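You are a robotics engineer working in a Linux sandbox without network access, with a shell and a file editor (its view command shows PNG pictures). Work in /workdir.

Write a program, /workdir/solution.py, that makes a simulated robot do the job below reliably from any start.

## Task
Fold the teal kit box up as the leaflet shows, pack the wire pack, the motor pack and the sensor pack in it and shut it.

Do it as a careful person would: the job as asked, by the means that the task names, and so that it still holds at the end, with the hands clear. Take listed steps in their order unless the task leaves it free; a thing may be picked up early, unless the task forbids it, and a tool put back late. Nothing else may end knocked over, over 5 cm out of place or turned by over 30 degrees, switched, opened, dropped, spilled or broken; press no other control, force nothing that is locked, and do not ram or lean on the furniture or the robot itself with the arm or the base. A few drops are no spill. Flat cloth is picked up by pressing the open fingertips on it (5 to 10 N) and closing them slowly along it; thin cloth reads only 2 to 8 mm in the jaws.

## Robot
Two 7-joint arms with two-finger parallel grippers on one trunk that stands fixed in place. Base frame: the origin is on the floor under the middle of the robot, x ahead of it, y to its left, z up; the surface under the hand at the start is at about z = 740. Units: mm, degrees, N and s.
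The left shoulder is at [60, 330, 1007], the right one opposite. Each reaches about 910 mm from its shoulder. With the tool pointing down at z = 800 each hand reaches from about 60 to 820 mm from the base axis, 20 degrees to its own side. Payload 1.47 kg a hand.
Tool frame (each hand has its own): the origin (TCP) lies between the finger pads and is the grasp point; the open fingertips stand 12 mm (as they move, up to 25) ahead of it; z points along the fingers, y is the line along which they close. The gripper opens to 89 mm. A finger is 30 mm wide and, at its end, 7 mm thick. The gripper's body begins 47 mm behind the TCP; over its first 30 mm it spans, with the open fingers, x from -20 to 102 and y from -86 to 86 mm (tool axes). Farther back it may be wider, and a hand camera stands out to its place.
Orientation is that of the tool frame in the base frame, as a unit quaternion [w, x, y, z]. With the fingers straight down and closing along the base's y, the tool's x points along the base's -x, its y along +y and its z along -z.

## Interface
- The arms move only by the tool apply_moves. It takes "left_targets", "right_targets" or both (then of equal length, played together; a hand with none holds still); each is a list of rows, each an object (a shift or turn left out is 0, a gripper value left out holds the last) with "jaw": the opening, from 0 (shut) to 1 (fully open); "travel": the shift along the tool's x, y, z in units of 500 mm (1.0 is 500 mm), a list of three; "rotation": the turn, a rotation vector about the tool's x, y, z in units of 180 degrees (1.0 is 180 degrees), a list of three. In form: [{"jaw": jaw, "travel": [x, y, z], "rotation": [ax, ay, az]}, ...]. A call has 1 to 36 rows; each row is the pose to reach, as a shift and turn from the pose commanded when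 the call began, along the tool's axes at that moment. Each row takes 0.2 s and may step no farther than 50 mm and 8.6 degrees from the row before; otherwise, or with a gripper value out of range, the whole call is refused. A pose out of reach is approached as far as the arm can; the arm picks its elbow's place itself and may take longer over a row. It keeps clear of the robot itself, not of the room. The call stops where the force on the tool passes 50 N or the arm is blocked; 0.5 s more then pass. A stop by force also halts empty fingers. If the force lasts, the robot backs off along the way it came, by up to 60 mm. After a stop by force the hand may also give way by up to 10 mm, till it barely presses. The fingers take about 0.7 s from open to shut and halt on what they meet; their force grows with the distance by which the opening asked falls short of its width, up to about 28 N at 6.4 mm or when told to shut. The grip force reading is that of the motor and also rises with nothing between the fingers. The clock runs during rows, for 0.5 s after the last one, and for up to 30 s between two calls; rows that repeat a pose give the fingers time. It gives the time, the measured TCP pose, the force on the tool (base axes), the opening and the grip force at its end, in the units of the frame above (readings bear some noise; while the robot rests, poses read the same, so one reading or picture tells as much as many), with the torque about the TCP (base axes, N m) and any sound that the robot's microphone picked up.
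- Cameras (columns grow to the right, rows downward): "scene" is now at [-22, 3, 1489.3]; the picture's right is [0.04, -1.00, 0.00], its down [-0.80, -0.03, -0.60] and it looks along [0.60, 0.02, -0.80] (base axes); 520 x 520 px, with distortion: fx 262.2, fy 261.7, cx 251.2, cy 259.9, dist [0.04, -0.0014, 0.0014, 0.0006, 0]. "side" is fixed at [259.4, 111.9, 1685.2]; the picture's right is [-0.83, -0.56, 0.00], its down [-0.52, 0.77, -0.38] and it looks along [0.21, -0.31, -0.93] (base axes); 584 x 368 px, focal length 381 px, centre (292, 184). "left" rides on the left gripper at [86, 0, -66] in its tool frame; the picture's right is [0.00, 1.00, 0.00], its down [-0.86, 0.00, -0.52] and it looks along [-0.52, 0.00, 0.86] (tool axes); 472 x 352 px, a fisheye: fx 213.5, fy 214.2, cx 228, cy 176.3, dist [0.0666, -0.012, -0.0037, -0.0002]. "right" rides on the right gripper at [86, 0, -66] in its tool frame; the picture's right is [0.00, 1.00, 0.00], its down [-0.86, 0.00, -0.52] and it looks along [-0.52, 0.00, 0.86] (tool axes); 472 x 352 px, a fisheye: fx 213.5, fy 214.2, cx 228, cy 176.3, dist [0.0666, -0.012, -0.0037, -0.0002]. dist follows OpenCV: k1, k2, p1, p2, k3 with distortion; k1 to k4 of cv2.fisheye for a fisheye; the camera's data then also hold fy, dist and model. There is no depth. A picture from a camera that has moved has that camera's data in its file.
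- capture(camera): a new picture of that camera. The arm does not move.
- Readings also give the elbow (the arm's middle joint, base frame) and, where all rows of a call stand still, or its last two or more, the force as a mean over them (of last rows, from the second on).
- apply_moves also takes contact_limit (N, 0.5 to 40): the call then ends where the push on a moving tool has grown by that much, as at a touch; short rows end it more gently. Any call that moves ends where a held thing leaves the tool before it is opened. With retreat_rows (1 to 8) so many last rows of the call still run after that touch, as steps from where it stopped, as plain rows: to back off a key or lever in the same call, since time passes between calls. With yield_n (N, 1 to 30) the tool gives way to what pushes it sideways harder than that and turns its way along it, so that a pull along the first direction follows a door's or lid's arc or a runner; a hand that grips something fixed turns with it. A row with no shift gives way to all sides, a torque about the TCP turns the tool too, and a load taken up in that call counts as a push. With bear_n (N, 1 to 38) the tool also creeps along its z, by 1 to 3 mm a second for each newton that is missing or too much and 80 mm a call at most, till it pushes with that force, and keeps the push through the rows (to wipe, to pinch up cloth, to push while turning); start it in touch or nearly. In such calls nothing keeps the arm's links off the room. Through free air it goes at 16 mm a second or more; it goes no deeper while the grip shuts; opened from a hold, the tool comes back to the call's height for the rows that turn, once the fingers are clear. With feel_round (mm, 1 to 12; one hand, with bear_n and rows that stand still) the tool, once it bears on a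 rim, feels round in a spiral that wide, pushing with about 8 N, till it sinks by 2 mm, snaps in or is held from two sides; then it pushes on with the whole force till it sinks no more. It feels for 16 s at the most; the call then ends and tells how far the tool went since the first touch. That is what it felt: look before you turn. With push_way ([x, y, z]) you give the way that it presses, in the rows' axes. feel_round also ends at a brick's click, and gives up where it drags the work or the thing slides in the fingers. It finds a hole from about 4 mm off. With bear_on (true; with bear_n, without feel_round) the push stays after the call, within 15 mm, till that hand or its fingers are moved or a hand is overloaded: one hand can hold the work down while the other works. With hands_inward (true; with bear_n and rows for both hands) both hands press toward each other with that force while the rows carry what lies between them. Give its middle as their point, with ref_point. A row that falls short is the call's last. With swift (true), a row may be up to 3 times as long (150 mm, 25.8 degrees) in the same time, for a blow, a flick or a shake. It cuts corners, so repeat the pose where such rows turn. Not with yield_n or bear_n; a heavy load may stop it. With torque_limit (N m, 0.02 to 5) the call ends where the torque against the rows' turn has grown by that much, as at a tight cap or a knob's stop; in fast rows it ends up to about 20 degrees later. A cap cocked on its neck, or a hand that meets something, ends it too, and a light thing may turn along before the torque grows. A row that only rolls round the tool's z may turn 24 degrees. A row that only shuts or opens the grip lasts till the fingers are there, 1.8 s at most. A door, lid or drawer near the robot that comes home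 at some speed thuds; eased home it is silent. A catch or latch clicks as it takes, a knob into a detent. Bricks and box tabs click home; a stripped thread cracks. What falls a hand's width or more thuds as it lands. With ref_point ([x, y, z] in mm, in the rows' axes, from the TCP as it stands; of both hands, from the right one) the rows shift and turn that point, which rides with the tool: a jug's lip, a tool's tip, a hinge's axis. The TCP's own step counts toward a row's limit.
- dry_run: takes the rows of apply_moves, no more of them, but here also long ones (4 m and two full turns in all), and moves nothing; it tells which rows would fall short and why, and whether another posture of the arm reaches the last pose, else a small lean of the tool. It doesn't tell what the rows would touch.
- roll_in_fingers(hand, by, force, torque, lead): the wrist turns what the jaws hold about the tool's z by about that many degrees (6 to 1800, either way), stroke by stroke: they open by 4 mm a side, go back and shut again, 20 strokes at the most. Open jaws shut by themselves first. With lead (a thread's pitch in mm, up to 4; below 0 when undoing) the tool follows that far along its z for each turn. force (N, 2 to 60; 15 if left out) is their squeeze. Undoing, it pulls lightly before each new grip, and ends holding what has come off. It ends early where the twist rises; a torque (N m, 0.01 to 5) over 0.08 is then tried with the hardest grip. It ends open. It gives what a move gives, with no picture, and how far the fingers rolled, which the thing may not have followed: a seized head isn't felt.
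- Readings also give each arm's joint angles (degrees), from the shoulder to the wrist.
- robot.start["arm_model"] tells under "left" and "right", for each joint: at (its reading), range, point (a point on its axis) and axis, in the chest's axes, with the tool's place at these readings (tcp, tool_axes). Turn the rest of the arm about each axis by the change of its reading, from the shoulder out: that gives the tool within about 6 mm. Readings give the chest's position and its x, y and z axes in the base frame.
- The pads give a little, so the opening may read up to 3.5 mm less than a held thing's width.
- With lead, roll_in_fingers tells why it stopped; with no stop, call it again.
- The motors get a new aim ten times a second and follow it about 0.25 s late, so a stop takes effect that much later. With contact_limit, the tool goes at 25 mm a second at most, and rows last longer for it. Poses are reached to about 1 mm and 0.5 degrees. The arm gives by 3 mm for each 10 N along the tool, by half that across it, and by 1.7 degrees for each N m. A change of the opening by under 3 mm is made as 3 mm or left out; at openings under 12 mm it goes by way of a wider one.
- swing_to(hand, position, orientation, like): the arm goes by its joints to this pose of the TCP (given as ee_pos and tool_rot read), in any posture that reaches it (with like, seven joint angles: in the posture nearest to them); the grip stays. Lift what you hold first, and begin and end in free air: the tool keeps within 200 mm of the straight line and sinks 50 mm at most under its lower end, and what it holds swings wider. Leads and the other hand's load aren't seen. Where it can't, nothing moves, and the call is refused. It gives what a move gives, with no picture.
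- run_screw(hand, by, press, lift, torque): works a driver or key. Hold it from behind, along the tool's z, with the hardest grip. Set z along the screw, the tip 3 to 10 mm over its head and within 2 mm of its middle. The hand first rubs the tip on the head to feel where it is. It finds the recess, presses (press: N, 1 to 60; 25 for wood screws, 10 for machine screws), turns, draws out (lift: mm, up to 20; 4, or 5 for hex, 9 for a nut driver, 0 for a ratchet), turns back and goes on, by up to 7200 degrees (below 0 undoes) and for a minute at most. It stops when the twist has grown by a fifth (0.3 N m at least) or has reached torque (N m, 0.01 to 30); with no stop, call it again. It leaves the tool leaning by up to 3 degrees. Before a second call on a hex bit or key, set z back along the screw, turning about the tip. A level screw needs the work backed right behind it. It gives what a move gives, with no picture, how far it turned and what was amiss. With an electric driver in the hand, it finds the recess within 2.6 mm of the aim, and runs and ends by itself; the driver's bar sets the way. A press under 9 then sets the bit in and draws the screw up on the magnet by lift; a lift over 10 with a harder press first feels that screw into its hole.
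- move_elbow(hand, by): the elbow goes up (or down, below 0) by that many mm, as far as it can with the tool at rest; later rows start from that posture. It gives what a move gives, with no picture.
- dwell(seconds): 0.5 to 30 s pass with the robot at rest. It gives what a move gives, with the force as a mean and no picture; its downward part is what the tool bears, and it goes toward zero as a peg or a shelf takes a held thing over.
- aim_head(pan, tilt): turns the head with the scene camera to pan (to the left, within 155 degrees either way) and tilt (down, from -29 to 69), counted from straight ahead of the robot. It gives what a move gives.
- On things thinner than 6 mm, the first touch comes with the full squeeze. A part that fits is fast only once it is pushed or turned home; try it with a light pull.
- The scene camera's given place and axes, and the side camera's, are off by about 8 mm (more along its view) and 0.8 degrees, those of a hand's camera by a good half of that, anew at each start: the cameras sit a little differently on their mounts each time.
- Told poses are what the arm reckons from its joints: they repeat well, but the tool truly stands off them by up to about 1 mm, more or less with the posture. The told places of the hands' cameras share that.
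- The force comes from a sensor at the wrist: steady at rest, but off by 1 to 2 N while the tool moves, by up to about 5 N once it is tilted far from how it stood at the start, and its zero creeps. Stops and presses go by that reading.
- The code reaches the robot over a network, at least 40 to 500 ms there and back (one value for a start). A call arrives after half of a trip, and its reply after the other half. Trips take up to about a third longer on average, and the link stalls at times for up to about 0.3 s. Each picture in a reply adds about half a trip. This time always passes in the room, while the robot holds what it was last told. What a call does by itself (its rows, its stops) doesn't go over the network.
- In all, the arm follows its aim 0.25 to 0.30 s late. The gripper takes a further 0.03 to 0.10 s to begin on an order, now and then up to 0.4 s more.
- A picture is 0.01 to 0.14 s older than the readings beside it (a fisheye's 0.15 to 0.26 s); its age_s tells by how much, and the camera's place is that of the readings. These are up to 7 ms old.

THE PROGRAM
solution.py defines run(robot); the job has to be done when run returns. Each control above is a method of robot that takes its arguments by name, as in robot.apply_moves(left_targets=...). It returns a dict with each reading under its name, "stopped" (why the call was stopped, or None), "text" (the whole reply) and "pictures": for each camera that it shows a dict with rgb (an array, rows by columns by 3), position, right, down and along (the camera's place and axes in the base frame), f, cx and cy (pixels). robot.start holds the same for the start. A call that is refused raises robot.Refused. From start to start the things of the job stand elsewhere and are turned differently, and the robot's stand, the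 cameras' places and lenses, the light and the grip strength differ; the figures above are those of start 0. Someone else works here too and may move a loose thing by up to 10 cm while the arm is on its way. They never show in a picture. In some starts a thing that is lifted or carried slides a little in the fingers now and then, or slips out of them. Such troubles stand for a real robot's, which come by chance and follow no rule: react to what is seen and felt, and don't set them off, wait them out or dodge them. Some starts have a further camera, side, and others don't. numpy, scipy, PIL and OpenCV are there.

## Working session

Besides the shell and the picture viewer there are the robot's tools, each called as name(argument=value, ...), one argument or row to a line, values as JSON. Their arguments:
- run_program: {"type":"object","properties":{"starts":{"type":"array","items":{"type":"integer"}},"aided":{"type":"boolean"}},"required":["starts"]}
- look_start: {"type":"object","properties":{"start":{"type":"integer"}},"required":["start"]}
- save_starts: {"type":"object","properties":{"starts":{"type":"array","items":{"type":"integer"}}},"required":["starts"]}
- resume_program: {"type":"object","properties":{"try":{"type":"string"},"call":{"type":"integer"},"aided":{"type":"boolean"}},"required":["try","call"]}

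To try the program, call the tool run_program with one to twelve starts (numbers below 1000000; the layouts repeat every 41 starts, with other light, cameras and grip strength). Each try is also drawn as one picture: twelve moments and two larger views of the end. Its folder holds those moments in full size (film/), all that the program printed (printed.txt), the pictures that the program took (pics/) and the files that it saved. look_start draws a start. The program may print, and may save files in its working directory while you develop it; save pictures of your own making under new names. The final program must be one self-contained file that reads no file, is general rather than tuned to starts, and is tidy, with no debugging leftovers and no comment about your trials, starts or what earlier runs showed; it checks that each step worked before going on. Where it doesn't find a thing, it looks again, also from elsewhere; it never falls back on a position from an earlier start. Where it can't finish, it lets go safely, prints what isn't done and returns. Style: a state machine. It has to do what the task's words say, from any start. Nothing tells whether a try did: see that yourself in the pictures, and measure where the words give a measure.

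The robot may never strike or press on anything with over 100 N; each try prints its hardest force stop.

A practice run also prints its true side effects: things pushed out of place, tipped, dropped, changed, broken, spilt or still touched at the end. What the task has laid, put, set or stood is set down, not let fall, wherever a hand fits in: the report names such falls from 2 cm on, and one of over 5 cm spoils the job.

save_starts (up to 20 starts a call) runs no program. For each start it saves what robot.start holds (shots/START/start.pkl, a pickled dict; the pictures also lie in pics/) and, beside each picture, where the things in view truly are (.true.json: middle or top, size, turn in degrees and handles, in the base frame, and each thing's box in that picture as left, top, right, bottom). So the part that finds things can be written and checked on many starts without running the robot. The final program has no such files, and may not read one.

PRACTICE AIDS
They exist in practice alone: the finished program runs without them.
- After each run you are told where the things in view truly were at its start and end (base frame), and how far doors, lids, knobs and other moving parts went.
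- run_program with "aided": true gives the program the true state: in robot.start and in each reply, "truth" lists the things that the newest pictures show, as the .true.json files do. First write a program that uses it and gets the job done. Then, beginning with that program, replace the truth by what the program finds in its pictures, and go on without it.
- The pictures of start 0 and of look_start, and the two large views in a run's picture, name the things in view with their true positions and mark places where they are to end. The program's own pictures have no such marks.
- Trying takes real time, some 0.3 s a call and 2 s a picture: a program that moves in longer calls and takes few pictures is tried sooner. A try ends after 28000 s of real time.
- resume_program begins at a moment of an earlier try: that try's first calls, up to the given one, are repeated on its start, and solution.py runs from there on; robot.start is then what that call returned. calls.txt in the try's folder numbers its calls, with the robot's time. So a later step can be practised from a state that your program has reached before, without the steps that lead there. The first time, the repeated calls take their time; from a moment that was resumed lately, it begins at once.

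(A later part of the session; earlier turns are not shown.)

```bash
cd /workdir && ls && wc -l src/*.py && ./L 60 036
```

```text
L
__pycache__
build.py
clear.py
dev
pics
runs
shots
solution.py
src
start0
summ.py
v
  117 src/a_base.py
  128 src/b_model.py
  245 src/c_sight.py
  132 src/d_room.py
  233 src/e_arms.py
  531 src/f_job.py
   12 src/t1.py
    9 src/t2.py
   16 src/t3.py
   14 src/t4.py
   10 src/t5.py
   48 src/t_sight.py
  116 src/z_debug.py
 1611 total
== 036_start1
survey #0 0s
calibrate #6 11s
  cal z740.0 err(-0.9 0.2 0.5) table (244 27 45) (332 -712 -236) 3
fold_sides #23 48s
   ! #31 left hand out of reach, approached as far as the arm can: row 4 (row 4: the arm would meet the other arm; short by 29.0 mm and 1.0 degrees)
   ! #32 left hand out of reach, approached as far as the arm can: row 1 (row 1: the arm would meet the other arm; short by 33.0 mm and 1.0 degrees)
   ! #33 left hand out of reach, approached as far as the arm can: row 1 (row 1: the arm would meet the other arm; short by 33.0 mm and 1.0 degrees)
  SETBACK #33 a hand can't get to its place
recover #33 66s
   ! #34 left hand out of reach, approached as far as the arm can: row 1 (row 1: the arm would meet the other arm; short by 3.0 mm and 0.0 degrees)
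  look #41 (638 -107 14) err(-0.9 0.6 0.3) ag0.97 
fold_sides #41 78s
   ! #49 left hand out of reach, approached as far as the arm can: row 3 (row 3: the arm would meet the other arm; short by 9.0 mm and 0.0 degrees)
   ! #50 left hand out of reach, approached as far as the arm can: row 1 (row 1: the arm would meet the other arm; short by 41.0 mm and 1.0 degrees)
   ! #51 left hand out of reach, approached as far as the arm can: row 1 (row 1: the arm would meet the other arm; short by 41.0 mm and 1.0 degrees)
  SETBACK #51 a hand can't get to its place
recover #51 96s
   ! #52 left hand out of reach, approached as far as the arm can: row 2 (row 2: the arm would meet the other arm; short by 8.0 mm and 0.0 degrees)
  look #59 (637 -108 14) err(-1.7 0.3 0.3) ag0.97 
fold_sides #59 108s
   ! #67 left hand out of reach, approached as far as the arm can: row 3 (row 3: the arm would meet the other arm; short by 32.0 mm and 1.0 degrees)
   ! #68 left hand out of reach, approached as far as the arm can: row 1 (row 1: the arm would meet the other arm; short by 35.0 mm and 1.0 degrees)
   ! #69 left hand out of reach, approached as far as the arm can: row 1 (row 1: the arm would meet the other arm; short by 35.0 mm and 1.0 degrees)
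  SETBACK #69 a hand can't get to its place
recover #69 124s
  look #76 (637 -107 14) err(-1.4 0.6 0.3) ag0.97 
END 135s cpu 3s NBE=0.1 FS=0.1 FBE=0.1
== 036_start13
survey #0 0s
calibrate #6 11s
  SETBACK #19 a hand can't get to its place
recover #19 39s
   ! #20 left hand out of reach, approached as far as the arm can: row 2 (row 2: the arm would meet the other arm; short by 4.0 mm and 0.0 degrees)
calibrate #21 42s
   ! #22 left hand out of reach, approached as far as the arm can: row 1 (row 1: the arm would meet the other arm; short by 32.0 mm and 2.0 degrees)
  SETBACK #36 a hand can't get to its place
recover #36 74s
calibrate #38 76s
  SETBACK #52 a hand can't get to its place
recover #52 107s
END 109s cpu 1s NBE=0.1 FBE=0.1
== 036_start19
survey #0 0s
calibrate #6 11s
  cal z740.2 err(0.0 0.5 0.0) table (190 154 0) (324 -768 -292) 3
fold_sides #23 46s
  glance #30 err(0.3 0.2 -0.1) ag0.75
   ! #38 left hand out of reach, approached as far as the arm can: row 3 (row 3: the arm would meet the other arm; short by 3.0 mm and 0.0 degrees)
  look #51 (379 -148 2) err(0.2 0.6 0.3) ag0.92 NS=86/86.1
  pick #55 wire pack right (371 104) err(0.4 0.6 0.3) o35.7
  look #63 (379 -148 2) err(-0.0 0.4 0.2) ag0.93 
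  pick #67 sensor pack left (516 92) err(1.1 -0.2 0.1) o61.6
  look #75 (379 -149 2) err(-0.2 0.3 0.2) ag0.92 
  glance #77 err(0.5 0.5 -0.1) ag0.84
  slide (379 -149 2) -> (430 -36 -27) err(1.3 0.1 0.1)
  look #85 (430 -35 -27) err(0.6 0.5 0.3) ag0.93 
  glance #92 err(0.3 0.8 0.5) ag0.73
  look #113 (429 -35 -27) err(0.4 0.9 0.1) ag0.76 FS=112/85.9
turn_ears #113 230s
  glance #121 err(-0.5 0.9 0.3) ag0.61
  glance #128 err(-1.3 0.2 0.6) ag0.63
  look #138 (428 -35 -27) err(0.2 0.8 0.2) ag0.71 NBE=81/82.5 FBE=82/81.1 NS=83/82.1 FS=112/80.0
  glance #145 err(0.6 -0.1 0.5) ag0.58
  glance #152 err(0.2 -1.3 -0.0) ag0.64
  look #162 (428 -35 -27) err(-0.0 0.4 0.0) ag0.76 NFE=84/82.3 FFE=78/82.1 NS=83/82.3 FS=110/80.4
END 342s cpu 8s FLAP=0.1 NS=82.3 NWG=0.1 NBE=82.5 NFE=82.3 FS=80.4 FWG=0.2 FBE=81.1 FFE=82.1
== 036_start21
survey #0 0s
calibrate #6 12s
   ! #19 stopped in row 14 (left hand): the arm was blocked (hand on the other arm); the commanded pose is now the measured one
  SETBACK #19 stopped in row 14 (left hand): the arm was blocked (hand on the other arm); the commanded pose is now the measured one
recover #19 45s
calibrate #21 48s
   ! #35 stopped in row 14 (left hand): the arm was blocked (hand on the other arm); the commanded pose is now the measured one
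  SETBACK #35 stopped in row 14 (left hand): the arm was blocked (hand on the other arm); the commanded pose is now the measured one
recover #35 83s
calibrate #37 86s
   ! #51 stopped in row 14 (left hand): the force on the tool passed its limit at 53 N (the readings are from after the stop) (hand on the other arm); the commanded pose is now the measured one
  SETBACK #51 stopped in row 14 (left hand): the force on the tool passed its limit at 53 N (the readings are from after the stop) (hand on the other arm); the comm
recover #51 121s
END 124s cpu 1s 
== 036_start27
survey #0 0s
calibrate #6 12s
  cal z739.9 err(0.5 1.5 0.1) table (325 294 0) (332 -820 -204) 3
fold_sides #23 54s
  glance #32 err(-0.2 1.1 -0.1) ag0.76
  look #54 (492 -190 -169) err(0.4 1.4 0.1) ag0.83 NS=120/86.7
  glance #56 err(-0.3 0.3 0.3) ag0.75
  slide (492 -190 -169) -> (489 -179 0) err(0.1 1.4 0.1)
  look #65 (488 -181 0) err(-0.3 -0.7 -0.0) ag0.88 
  glance #74 err(0.6 0.4 0.4) ag0.60
  look #96 (488 -182 0) err(0.4 -0.5 0.1) ag0.75 FS=122/85.2
turn_ears #96 227s
  glance #105 err(-0.6 0.6 0.3) ag0.64
  glance #112 err(2.8 0.2 -0.7) ag0.57
  look #122 (487 -181 0) err(-0.1 -0.3 0.1) ag0.63 NBE=82/83.8 FBE=90/83.5 NS=123/82.3 FS=111/80.4
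  glance #130 err(-2.7 -1.2 -0.6) ag0.57
  glance #137 err(-0.4 -0.9 -0.4) ag0.42
  look #147 (487 -181 0) err(-0.3 -0.4 -0.0) ag0.63 NFE=1/84.4 FFE=80/83.0 NS=123/81.9 FS=112/81.7
  glance #155 err(-3.4 -1.0 -0.8) ag0.66
  look #165 (487 -182 0) err(-0.3 -0.7 0.0) ag0.66 NFE=66/93.6 NS=125/71.7 FS=112/81.7
END 398s cpu 7s FW=0.1 FLAP=0.1 NS=71.7 NWG=0.2 NBE=83.8 NFE=93.6 FS=81.7 FWG=0.2 FBE=83.4 FFE=82.9
```

```bash
cd /workdir && cat src/a_base.py src/b_model.py
```

```text
import re
from itertools import permutations

import cv2
import numpy as np
from scipy.ndimage import map_coordinates
from scipy.optimize import least_squares
from scipy.spatial.transform import Rotation

EX, EY, UP = np.eye(3)
DOWN = -UP
OPEN = 88.8
HANDS = {"left": 1, "right": -1}


# ---------------------------------------------------------------- geometry

def vec(*v):
    return np.array(v, float)


def norm(v):
    return float(np.linalg.norm(v))


def unit(v):
    return np.asarray(v, float) / norm(v)


def sind(a):
    return np.sin(np.radians(a))


def cosd(a):
    return np.cos(np.radians(a))


def wrap(a):
    return (a + 180) % 360 - 180


def heading(v):
    return np.degrees(np.arctan2(v[1], v[0]))


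def other(hand):
    return "left" if hand == "right" else "right"


def turn(axis, degrees):
    return Rotation.from_rotvec(unit(axis) * np.radians(degrees)).as_matrix()


def leaning(toward, angle):
    """The way the fingers point when the hand leans over towards that side."""
    return DOWN * cosd(angle) - np.asarray(toward) * sind(angle)


def inside(outline, points, margin=0.0):
    """Which points lie within a convex outline, grown by the margin."""
    edges = np.roll(outline, -1, 0) - outline
    normals = edges[:, ::-1] * [1, -1] / np.linalg.norm(edges, axis=1)[:, None]
    normals *= np.sign(((outline - outline.mean(0)) * normals).sum(1))[:, None]
    return (points[..., :2] @ normals.T - (outline * normals).sum(1) <= margin).all(-1)


def tip_reach(opening):
    """How far the fingertips stand ahead of the TCP; the fingers swing on 55 mm links."""
    return np.sqrt(55.0 ** 2 - (35.5 - (OPEN - min(opening, OPEN)) / 2) ** 2) - 30.0


class Pose:
    """A hand's TCP, its axes (as columns) and its opening."""

    def __init__(self, p, R, opening):
        self.p, self.R, self.opening = np.asarray(p, float), R, opening

    @property
    def tip(self):
        return self.p + self.R[:, 2] * tip_reach(self.opening)

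    def shifted(self, d):
        return Pose(self.p + d, self.R, self.opening)

    def opened(self, opening):
        return Pose(self.p, self.R, opening)

    def towards(self, other, step, angle=7.0):
        """Evenly spaced poses from here (left out) to the other."""
        rv = Rotation.from_matrix(self.R.T @ other.R).as_rotvec()
        n = int(max(1, np.ceil(norm(other.p - self.p) / step - 1e-6), np.ceil(np.degrees(norm(rv)) / angle)))
        return [Pose(self.p + (other.p - self.p) * t, self.R @ Rotation.from_rotvec(rv * t).as_matrix(),
                     self.opening + (other.opening - self.opening) * t) for t in np.arange(1, n + 1) / n]


class Frame:
    """A level frame with its origin on the table."""

    def __init__(self, x, y, z, yaw):
        self.o, self.yaw, self.M = vec(x, y, z), wrap(yaw), turn(UP, yaw)

    def world(self, p):
        return self.o + np.asarray(p, float) @ self.M.T

    def local(self, p):
        return (np.asarray(p, float) - self.o) @ self.M

    def way(self, d):
        return self.M @ np.asarray(d, float)

    def pose(self, tip, fingers, camera, opening):
        """The pose that puts the middle between the fingertips at 'tip'."""
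        z, x = unit(self.way(fingers)), self.way(camera)
        x = unit(x - z * (x @ z))
        return Pose(self.world(tip) - z * tip_reach(opening), np.column_stack([x, np.cross(z, x), z]), opening)


# ---------------------------------------------------------------- the kit

# The box's frame: origin under the middle of its floor, y towards the front wall, x to the far side.
CARD = 3.0
PACKS = {"wire pack": (84.0, 36.0, 18.0), "motor pack": (56.0, 40.0, 22.0), "sensor pack": (62.0, 42.0, 18.0)}
SIDES = {"near": -1, "far": 1}
ENDS = {"back": -1, "front": 1}
GRIP_HEIGHT = 4.5
# Each pack's x in the box, and whether it is gripped by its ends.
BERTHS = {"wire pack": (-46, False), "motor pack": (1, True), "sensor pack": (50, True)}
# The panels that are folded straight up: a point on the crease, the way to the free edge and how far that is.
FOLDS = {"near side": ((-86.5, 0, 0), -EX, 50.5), "far side": ((86.5, 0, 0), EX, 50.5),
         "near wing": ((-82, -205, 0), -EX, 43), "far wing": ((82, -205, 0), EX, 43),
         "flap": ((0, -256, 0), -EY, 43)}
LOCKED = {"front wall": 90, "wall top": 84, "inner wall": 95, "near side": 89, "far side": 89,
          "near front ear": 90, "far front ear": 90}


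class Panel:
    """A stiff piece of the flat blank, hinged to its parent; 'out' points from the crease to its free edge."""

    def __init__(self, parent, crease, out, outline):
        self.parent, self.out, self.outline = parent, out, np.array(outline, float)
        self.crease = out * abs(crease) + UP * CARD / 2


def make_panels():
    def strip(y0, w0, y1, w1):
        return [(-w0, y0), (w0, y0), (w1, y1), (-w1, y1)]

    panels = {"floor": Panel(None, 0, EY, strip(-71.5, 86.5, 71.5, 86.5)),
              "front wall": Panel("floor", 71.5, EY, strip(71.5, 86, 122.5, 86)),
              "wall top": Panel("front wall", 122.5, EY, strip(122.5, 84, 129.5, 84)),
              "inner wall": Panel("wall top", 129.5, EY, strip(129.5, 83, 178.5, 80)),
              "back wall": Panel("floor", 71.5, -EY, strip(-71.5, 86, -123, 86)),
              "lid": Panel("back wall", 123, -EY, strip(-123, 82, -256, 82)),
              "flap": Panel("lid", 256, -EY, strip(-256, 77, -299, 67))}
    side = np.array([(86.5, -68), (137, -68), (137, 68), (86.5, 68)])
    ear = np.array([(89, 68), (135, 68), (135, 109), (125, 128), (89, 128)])
    wing = np.array([(82, -131), (92, -134), (102, -140), (112, -153), (125, -178), (125, -233), (82, -249)])
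    tab = np.array([(30, 178.5), (62, 178.5), (62, 181), (30, 181)])
    for name, sx in SIDES.items():
        panels[f"{name} side"] = Panel("floor", 86.5, EX * sx, side * [sx, 1])
        panels[f"{name} wing"] = Panel("lid", 82, EX * sx, wing * [sx, 1])
        panels[f"{name} tab"] = Panel("inner wall", 178.5, EY, tab * [sx, 1])
        for end, sy in ENDS.items():
            panels[f"{name} {end} ear"] = Panel(f"{name} side", 68, EY * sy, ear * [sx, sy])
    return panels


PANELS = make_panels()


def make_rim():
    """Points along the panels' outlines: panel, place, outward normal and whether the edge is a cut one."""
    owner, places, normals = [], [], []
    for i, panel in enumerate(PANELS.values()):
        for a, b in zip(panel.outline, np.roll(panel.outline, -1, 0)):
            n, normal = int(norm(b - a) / 6), unit((b - a)[::-1] * [1, -1])
            normal *= np.sign((a - panel.outline.mean(0)) @ normal)
            for k in range(n):
                owner.append(i)
                places.append([*(a + (b - a) * (k + 0.5) / n), CARD / 2])
                normals.append([*normal, 0])
    places, normals = np.array(places), np.array(normals)
    joined = np.any([inside(panel.outline, places + normals * 0.5) for panel in PANELS.values()], 0)
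    return np.array(owner), places, normals, ~joined


RIM_OWNER, RIM_PLACE, RIM_NORMAL, RIM_CUT = make_rim()


class Box:
    """Where the box lies and how far each of its creases is folded."""

    def __init__(self, frame, angles=None):
        self.frame, self.angles = frame, dict(angles or dict.fromkeys(PANELS, 0.0))

    def folded(self, angles):
        return Box(self.frame, {**self.angles, **angles})

    def placings(self):
        """For each panel, the turn and shift that take it from the flat blank to its place."""
        placed = {None: (self.frame.M, self.frame.o)}
        for name, panel in PANELS.items():
            R, t = placed[panel.parent]
            if self.angles[name]:
                fold = turn(np.cross(panel.out, UP), self.angles[name])
                R, t = R @ fold, t + R @ (panel.crease - fold @ panel.crease)
            placed[name] = R, t
        return np.array([placed[n][0] for n in PANELS]), np.array([placed[n][1] for n in PANELS])

    def outlines(self):
        return [np.insert(panel.outline, 2, CARD / 2, 1) @ R.T + t
                for panel, R, t in zip(PANELS.values(), *self.placings())]

    def rim(self, eye, which=slice(None)):
        """The rim points on those faces that the eye sees, with their outward normals and the faces' normals."""
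        R, t = (x[RIM_OWNER[which]] for x in self.placings())
        points = np.einsum("nij,nj->ni", R, RIM_PLACE[which]) + t
        faces = R[:, :, 2] * np.sign(((eye - points) * R[:, :, 2]).sum(1))[:, None]
        return points + faces * CARD / 2, np.einsum("nij,nj->ni", R, RIM_NORMAL[which]), faces

    def crossings(self, eye, points):
        """For each point and panel, at what share of the way to the point the sight line meets the panel."""
        shares = np.full((len(points), len(PANELS)), np.inf)
        for i, (panel, R, t) in enumerate(zip(PANELS.values(), *self.placings())):
            start, ways = (eye - t) @ R, (points - eye) @ R
            share = (CARD / 2 - start[2]) / np.where(np.abs(ways[:, 2]) < 1e-6, 1e-6, ways[:, 2])
            hit = inside(panel.outline, start + ways * share[:, None], 1.0) & (share > 0)
            shares[hit, i] = share[hit]
        return shares



def lid_point(back, lid, rho, inward):
    """The point that is rho along the lid and that far off its inner side, given the two creases' angles."""
    a = back + lid
    return vec(0, -71.5 - 51.5 * cosd(back) - rho * cosd(a) + inward * sind(a),
               CARD / 2 + 51.5 * sind(back) + rho * sind(a) + inward * cosd(a))


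def pack_rim(name, frame):
    length, width, _ = PACKS[name]
    ring = [(1, 1), (1, 0), (1, -1), (0, -1), (-1, -1), (-1, 0), (-1, 1), (0, 1)]
    return frame.world([(a * length / 2, b * width / 2, 0) for a, b in ring])
```

```bash
cd /workdir && cat src/d_room.py src/e_arms.py
```

```text
# ---------------------------------------------------------------- the table

class Table:
    """The table's near left corner as a frame (x away from the robot, y to the left), and what stands on it."""

    def __init__(self, view, box):
        self.frame = self.find_corner(view, box)
        self.chart = Chart(self.frame, (-260, 560), (-1000, 260), 4.0)
        self.leaflet = self.find_leaflet(view, box)

    @staticmethod
    def shades(view, box, chart):
        """The plane's log brightness and hue, and where they can be judged: off the box and the packs."""
        rgb, seen = view.flatten(view.rgb, chart)
        kit = sum(view.flatten(mask, chart)[0] for mask in view.colours.values()) > 0.3
        logs = np.log(cv2.GaussianBlur(rgb, (0, 0), 1.0) + 8)
        return logs.mean(2), logs[..., 0] - logs[..., 2], seen & (chart.clearance(kit) > 12)

    def find_corner(self, view, box):
        chart = Chart(Frame(*box.frame.o, 0), (-720, 721), (-720, 721), 4.0)
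        light, hue, valid = self.shades(view, box, chart)
        ring = valid & chart.paint(box.outlines(), 45) & (light > np.percentile(light[valid], 40))
        like = (np.abs(hue - np.median(hue[ring])) < 0.13) & (np.abs(light - np.median(light[ring])) < 0.45)
        layers, middle = np.dstack([light, hue, valid, like]).astype(np.float32), len(light) // 2

        def steps(yaw):
            turned = cv2.warpAffine(layers, cv2.getRotationMatrix2D((middle, middle), -yaw, 1), light.shape)
            return [self.step_map(np.swapaxes(turned, 0, axis)[::way]) for axis, way in ((0, 1), (1, -1))]

        def near_edge(yaw):
            merit = steps(yaw)[0][middle - 85:middle, middle - 100:middle + 100].sum(1)
            return merit.max(), yaw, middle - 85 + merit.argmax()

        rough = max(near_edge(yaw) for yaw in range(-60, 61, 2))[1]
        _, yaw, row = max(near_edge(rough + d) for d in np.arange(-1.5, 1.6, 0.5))
        merit = steps(yaw)[1][:middle - 25, row + 5:row + 80].mean(1)
        strong = np.flatnonzero(merit > 0.7 * merit.max())
        column = strong[strong > strong[-1] - 4].mean()
        return Frame(*Frame(*box.frame.o, yaw).world(vec(row - middle, middle - column, 0) * chart.step), yaw)

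    @staticmethod
    def step_map(layers):
        """How clearly the table begins at each cell, going down the rows."""
        before, after = np.roll(layers, 2, 0), np.roll(layers, -2, 0)
        step = np.abs(after[..., 0] - before[..., 0]) + 1.5 * np.abs(after[..., 1] - before[..., 1])
        top = np.roll(layers[..., 3], -5, 0) * np.roll(layers[..., 3], -8, 0)
        return np.minimum(step / 0.15, 0.9 + step / 5) * np.minimum(before[..., 2], after[..., 2]) * top

    def find_leaflet(self, view, box):
        """The foot line of the leaflet's stand, which faces the near edge: its depth and its two ends."""
        light, _, _ = self.shades(view, box, self.chart)
        x, y, _ = np.moveaxis(self.chart.places, -1, 0)
        packs = sum(view.flatten(view.colours[name], self.chart)[0] for name in PACKS) > 0.3
        free = ~self.chart.paint(box.outlines(), 20) & (self.chart.clearance(packs) > 20)
        free &= view.pixels(self.chart.points)[1] & (x > 200) & (y < -30) & (y > -900)
        rough = (np.hypot(*np.gradient(light)) > 0.02) & free
        rough = cv2.morphologyEx(rough.astype(np.uint8), cv2.MORPH_CLOSE, np.ones((15, 15), np.uint8))
        rough = cv2.morphologyEx(rough, cv2.MORPH_OPEN, np.ones((8, 40), np.uint8))
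        count, labels, stats, _ = cv2.connectedComponentsWithStats(rough)
        need(count > 1, "the leaflet doesn't show")
        stand = labels == 1 + stats[1:, cv2.CC_STAT_AREA].argmax()
        depth = x[stand].min()
        foot = stand & (x < depth + 60)
        return depth, y[foot].min(), y[foot].max()

    def footing(self, points):
        """How far each point lies inside the table's near and left edges."""
        x, y, _ = np.moveaxis(self.frame.local(points), -1, 0)
        return np.minimum(x, -y)

    def headroom(self, points):
        """How far each point keeps from the leaflet, which leans back from its foot."""
        x, y, z = np.moveaxis(self.frame.local(points), -1, 0)
        depth, right, left = self.leaflet
        return np.maximum(depth + 8 + 0.6 * z - x, np.maximum(y - left + 15, right + 15 - y))


class Station:
    """What a stage of the work asks of the box's place, in the box's frame.

    'carried' must lie on the table and 'room' be free. Each task lists the ways to do it, and each way
    the wrists' places: hand, x, y and the camera's heading. A station that isn't 'turned' keeps the box's heading."""

    def __init__(self, carried, room, tasks, turned=True):
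        self.carried, self.room = (np.array([(x, y, 0.0) for x, y in points]) for points in (carried, room))
        self.tasks, self.turned = tasks, turned

    def cost(self, table, arms, origins, yaw):
        M, slant = turn(UP, yaw), abs(wrap(yaw - table.frame.yaw))
        off = np.maximum(0, -table.footing(origins[..., None, :] + self.carried @ M.T)).max(-1)
        foul = np.maximum(0, -table.headroom(origins[..., None, :] + self.room @ M.T)).max(-1)
        strains = [np.min([arms.effort(way, origins, yaw) for way in task], 0) for task in self.tasks]
        return np.sqrt((3 * off) ** 2 + (4 * foul) ** 2 + sum(strains)) + 5 * self.turned * max(0, slant - 33)

    def best(self, table, arms, now):
        """The place for the box, which is the present one if that will do."""
        origins = Chart(table.frame, (60, 330), (-700, -60), 5.0).points.reshape(-1, 3)
        detour = (0.02 if self.turned else 0.3) * np.linalg.norm(origins - now.o, axis=1)
        choices = []
        for yaw in table.frame.yaw + np.arange(-30, 31, 3) if self.turned else [now.yaw]:
            costs = np.mean([self.cost(table, arms, origins + d, yaw) for d in (EX * 8, EX * -8, EY * 8, EY * -8)], 0)
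            i = np.argmin(costs + detour)
            choices.append((costs[i] + detour[i] + 0.3 * abs(yaw - table.frame.yaw), costs[i], Frame(*origins[i], yaw)))
        _, cost, frame = min(choices, key=lambda choice: choice[0])
        return now if self.cost(table, arms, now.o, now.yaw) < cost + (12 if self.turned else 30) else frame


def either_hand(work, hold, y):
    """The two ways to fold a panel that points along x: the hands stand in line, cameras to their own sides."""
    return [[(a, work, y, 90 * HANDS[a]), (b, hold, y, 90 * HANDS[b])] for a, b in permutations(HANDS)]


FIRST_SIDE = {f"{side} side": Station(carried=[(150 * sx, -12), (150 * sx, 12), (-70 * sx, 0)],
                                      room=[(160 * sx, -20), (160 * sx, 20), (130 * sx, 0)],
                                      tasks=[either_hand(175 * sx, -62 * sx, 0)], turned=False)
              for side, sx in SIDES.items()}
WALLS = Station(carried=[(-150, -20), (-150, 20), (150, 0), (-20, 195), (20, 195), (-20, -235)],
                room=[(-165, -135), (-165, 135), (-25, 215), (25, 215), (165, 135), (165, 0), (165, -135),
                      (130, -240), (70, -305), (-70, -305), (-130, -240)],
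                tasks=[either_hand(-175, 62, 0), either_hand(175, -62, 0),
                       [[("right", -87, -110, -90), ("right", 87, -110, 90), ("left", 45, 128, 0)]],
                       [[("left", -87, 110, 90), ("left", 87, 110, -90), ("right", 0, -190, 0)]]])
WINGS = Station(carried=[(-140, -225), (-140, -185), (-86, 75), (86, 75)],
                room=[(-90, 75), (90, 75), (155, -180), (155, -230), (70, -330), (-70, -330), (-155, -205)],
                tasks=[either_hand(-165, 58, -205), either_hand(165, -58, -205),
                       [[("right", 0, -340, 0), ("left", 0, -80, 0)]]])
LID = Station(carried=[(-90, -200), (-86, 75), (86, 75)],
              room=[(-90, 75), (120, 75), (120, -305), (-90, -305)],
              tasks=[[[("left", 86, 240, -90), ("right", -82, -340, 90), ("right", -82, 50, 90)]],
                     [[("right", 0, -430, 0), ("left", 0, 220, 0)]]])


# ---------------------------------------------------------------- the arms

class Setback(Exception):
    """A step did not go as it should."""


def need(condition, trouble):
    if not condition:
        raise Setback(trouble)


class Arms:
    """Moves along absolute poses, and keeps track of what the robot was last told."""

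    def __init__(self, robot):
        self.robot, self.reply, self.heard = robot, robot.start, ""
        self.told = {hand: self.pose(hand) for hand in HANDS}
        chest, axes = np.array(robot.start["chest position"]), np.array(robot.start["chest axes"])
        self.shoulders = {hand: chest + robot.start["arm_model"][hand]["point"][0] @ axes for hand in HANDS}

    def pose(self, hand):
        w, x, y, z = self.reply[hand + "_tool_rot"]
        return Pose(self.reply[hand + "_ee_pos"], Rotation.from_quat([x, y, z, w]).as_matrix(),
                    self.reply[hand + "_opening"])

    def force(self, hand):
        return np.array(self.reply[hand + "_wrist_force"], float)

    def give(self, hand, push):
        """How far to aim past a contact for the springy arm to push on it with that force."""
        out = unit((self.told[hand].p - self.shoulders[hand]) * [1, 1, 0])
        return push * [0.56, 0.56, 0.44] + 0.18 * (out * push[2] + UP * (out @ push))

    def strain(self, hand, wrist, camera):
        """By how much an upright hand there, with its camera on that heading, is out of easy reach."""
        x, y = np.moveaxis(wrist[..., :2] - self.shoulders[hand][:2], -1, 0)
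        distance, twist = np.hypot(x, y), np.abs(camera - np.degrees(np.arctan2(y, x)))
        return np.maximum(0, np.maximum(310 - distance, distance - 660)) + 4 * np.maximum(0, twist - 162)

    def into_reach(self, hand, point):
        """The level shift that brings a point well within the hand's reach."""
        out = (point - self.shoulders[hand]) * [1, 1, 0]
        return unit(out) * (np.clip(norm(out), 330, 630) - norm(out))

    def effort(self, way, origins, yaw):
        """The strain of a way to do a task, with the box at these origins and that heading."""
        return sum(self.strain(hand, origins + turn(UP, yaw) @ vec(x, y, 0), wrap(2 * yaw) / 2 + camera) ** 2
                   for hand, x, y, camera in way)

    def resync(self, hand):
        self.told[hand] = self.pose(hand).opened(self.told[hand].opening)

    def take(self, reply):
        self.reply = reply
        self.heard += " ".join(re.findall(r"heard: (.*)", reply["text"]))

    def rows(self, hand, poses):
        start = self.told[hand]
        return [{"travel": (start.R.T @ (q.p - start.p) / 500).tolist(),
                 "rotation": (Rotation.from_matrix(start.R.T @ q.R).as_rotvec() / np.pi).tolist(),
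                 "jaw": float(np.clip(q.opening / OPEN, 0, 1))} for q in poses]

    def path(self, hand, poses, step):
        poses = [self.told[hand], *poses]
        return [q for a, b in zip(poses, poses[1:]) for q in a.towards(b, step)]

    def play(self, tracks, carrying=False, **options):
        """Runs the hands' tracks together; tells whether a touch that was asked for ended them."""
        while n := max(len(track) for track in tracks.values()):
            tracks = {hand: track + track[-1:] * (n - len(track)) for hand, track in tracks.items()}
            count, before = min(n, 24), dict(self.told)
            rows = {hand + "_targets": self.rows(hand, track[:count]) for hand, track in tracks.items()}
            self.take(self.robot.apply_moves(**rows, **options))
            stop = self.reply["stopped"]
            if not stop:
                self.told.update({hand: track[count - 1] for hand, track in tracks.items()})
                tracks = {hand: track[count:] for hand, track in tracks.items()}
                continue
            row = re.search(r"row (\d+)", stop)
            done = min(int(row[1]), count) - 1 if row else count - 1
            for hand in HANDS:
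                self.told[hand] = self.pose(hand).opened((tracks[hand][done] if hand in tracks else before[hand]).opening)
            if "as much as was asked" in stop:
                return True
            need("held thing" in stop and not carrying, stop)
            tracks = {hand: self.path(hand, tracks[hand][done:] if hand in tracks else [before[hand]], 45)
                      for hand in HANDS}
        return False

    def move(self, hand, *poses, step=35.0, rest=0, **options):
        track = self.path(hand, poses, step)
        return self.play({hand: track + track[-1:] * rest}, **options)

    def travel(self, goals, **options):
        """Takes the hands through free air, turning each the way its wrist allows, and sees that they arrive."""
        for _ in range(3):
            tracks = {}
            for hand, goal in goals.items():
                start, side = self.told[hand], HANDS[hand]
                first, last = (wrap(heading(q.R[:, 0]) + 45 * side) for q in (start, goal))
                halfway = Pose((start.p + goal.p) / 2, turn(UP, (last - first) / 2) @ start.R, goal.opening)
                tracks[hand] = self.path(hand, [halfway, goal] if abs(last - first) > 150 else [goal], 42) + [goal]
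            self.play(tracks, **options)
            for hand in goals:
                self.resync(hand)
            if all(len(self.told[hand].towards(goal, 4, 2)) == 1 for hand, goal in goals.items()):
                return
        raise Setback("a hand can't get to its place")

    def swing(self, hand, pose):
        """Goes by the joints to a pose, into the plain posture with the elbow over the arm's plane."""
        first = -HANDS[hand] * heading(pose.p - self.shoulders[hand])
        last = wrap(first + HANDS[hand] * heading(pose.R[:, 0]))
        x, y, z, w = Rotation.from_matrix(pose.R).as_quat()
        self.take(self.robot.swing_to(hand=hand, position=pose.p.tolist(), orientation=[w, x, y, z],
                                      like=[first, -15, 0, 130, 0, 65, last]))
        self.resync(hand)

    def wait(self, seconds):
        self.take(self.robot.dwell(seconds=seconds))

    def press(self, hand, spot, force):
        """Comes down on the spot and stays there, pushing straight down with that force."""
        need(not self.move(hand, spot.shifted(UP * 6), step=25, contact_limit=6), "something is in the way")
        self.move(hand, spot.shifted(UP * 4), rest=1)
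        idle = self.force(hand)
        self.resync(hand)
        aim = spot.shifted(self.give(hand, DOWN * force * 0.75))
        for _ in range(5):
            self.move(hand, aim, step=4, rest=1)
            felt = self.force(hand) - idle
            if felt[2] > 0.87 * force and norm(felt[:2]) < 4:
                break
            aim = aim.shifted(self.give(hand, 0.9 * (felt - UP * force)))
        need(felt[2] > 0.7 * force and abs(self.pose(hand).p[2] - spot.p[2]) < 5, "the hand found no hold")

    def lift_off(self, hand, height):
        here = self.pose(hand).opened(self.told[hand].opening)
        self.play({hand: self.path(hand, [here.shifted(UP * 3)], 6)
                   + here.shifted(UP * 3).towards(here.shifted(UP * height), 30)})


class Crease:
    """Poses for folding a panel about its crease: r runs outwards from the crease, z up from the table."""

    def __init__(self, frame, at, out, camera, length):
        self.frame, self.at, self.out, self.camera, self.length = frame, vec(*at), out, camera, length

    def pad(self, r, z, opening, tilt):
        """The end of the outer finger's pad at r, z, with the hand leaning outwards."""
        across = self.out * cosd(tilt) - UP * sind(tilt)
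        return self.frame.pose(self.at + self.out * r + UP * z - across * opening / 2,
                               leaning(self.out, tilt), self.camera, opening)

    def tip(self, r, z, tilt):
        """The leading corner of the shut fingers at r, z."""
        return self.pad(r + 7 * cosd(tilt), z - 7 * sind(tilt), 0, tilt)

    @staticmethod
    def face(angle, rho):
        """The point on the panel's outer face that is rho from the crease."""
        return (rho * cosd(angle) + CARD / 2 * sind(angle), CARD / 2 + rho * sind(angle) - CARD / 2 * cosd(angle))

    def behind(self, angle, tilt, depth):
        """The shut fingers against the panel's outer face, reaching that far past its edge."""
        if angle >= 90 - tilt:
            return self.tip(*self.face(angle, self.length - depth), tilt)
        r, z = self.face(angle, self.length)
        depth = min(depth, z - 6)
        return self.tip(r - depth * sind(tilt), z - depth * cosd(tilt), tilt)

    def pry(self, arms, hand, top, push=12, opening=45, tilt=6, wait=0):
        """Lifts the panel off the table by the friction of a pad that is pressed against its edge."""
        out = self.frame.way(self.out)

        def beside(gap, z):
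            return self.pad(self.length + gap, z, opening, tilt)

        def at(angle):
            along, normal = out * cosd(angle) + UP * sind(angle), UP * cosd(angle) - out * sind(angle)
            r, h = self.face(angle, self.length - further)
            load = normal * np.interp(angle, [0, 12], [1, 3.3]) - along * push
            return self.pad(r - z * sind(angle), h + z * cosd(angle), opening, tilt).shifted(arms.give(hand, load))

        z, further = 7 * sind(tilt) - 0.5, 0.0
        arms.move(hand, beside(6, 70), beside(6, z + 12), beside(6, z + 4), rest=1)
        idle = arms.force(hand)
        arms.resync(hand)
        for _ in range(4):
            arms.move(hand, beside(6, z), step=4)
            borne = (arms.force(hand) - idle)[2]
            if borne > 0.6:
                break
            z -= 1
        z += max(0, borne - 1) / 2.4
        arms.move(hand, beside(-1.5, z), step=3)
        for _ in range(6):
            arms.move(hand, at(0), step=3, rest=1)
            pushed = (arms.force(hand) - idle) @ out
            if pushed > push - 2:
                break
            further += min(3, (push - pushed) * 0.56)
        need(pushed > push / 2, "the finger missed the edge")
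        for angles in np.array_split(np.linspace(0, top, 19)[1:], 3):
            arms.move(hand, *map(at, angles))
        caught = norm(arms.force(hand) - idle) > 3
        if wait:
            arms.wait(wait)
        arms.move(hand, *map(at, np.linspace(top, top / 2, 4)[1:]))
        arms.move(hand, beside(14, self.face(top / 2, self.length)[1] + 4), step=12)
        need(caught, "the edge slipped off the finger")

    def overbend(self, arms, hand, start, end, wait, tilts=(12, 20), depth=7):
        """Pushes the raised panel over and holds it there, so that it springs back only part of the way."""
        def at(angle):
            return self.behind(angle, np.interp(angle, [26, 110], tilts), np.interp(angle, [100, 135], [12, depth]))

        out = self.frame.way(self.out)
        arms.move(hand, at(start).shifted(out * 12), at(start).shifted(out * 8), rest=2)
        arms.resync(hand)
        arms.move(hand, *map(at, np.linspace(start, end, 12)), step=12, rest=4)
        aim = at(end)
        for _ in range(4):
            miss = at(end).p - arms.pose(hand).p
            if miss @ (UP * cosd(end) - out * sind(end)) < 1.5:
                break
            aim = aim.shifted(miss * 0.8)
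            arms.move(hand, aim, step=4, rest=4)
        arms.wait(wait)
        back = 0.57 * end - 18
        arms.move(hand, *map(at, np.linspace(end, back, 7)[1:]), at(back).shifted(UP * 60), step=20)
```

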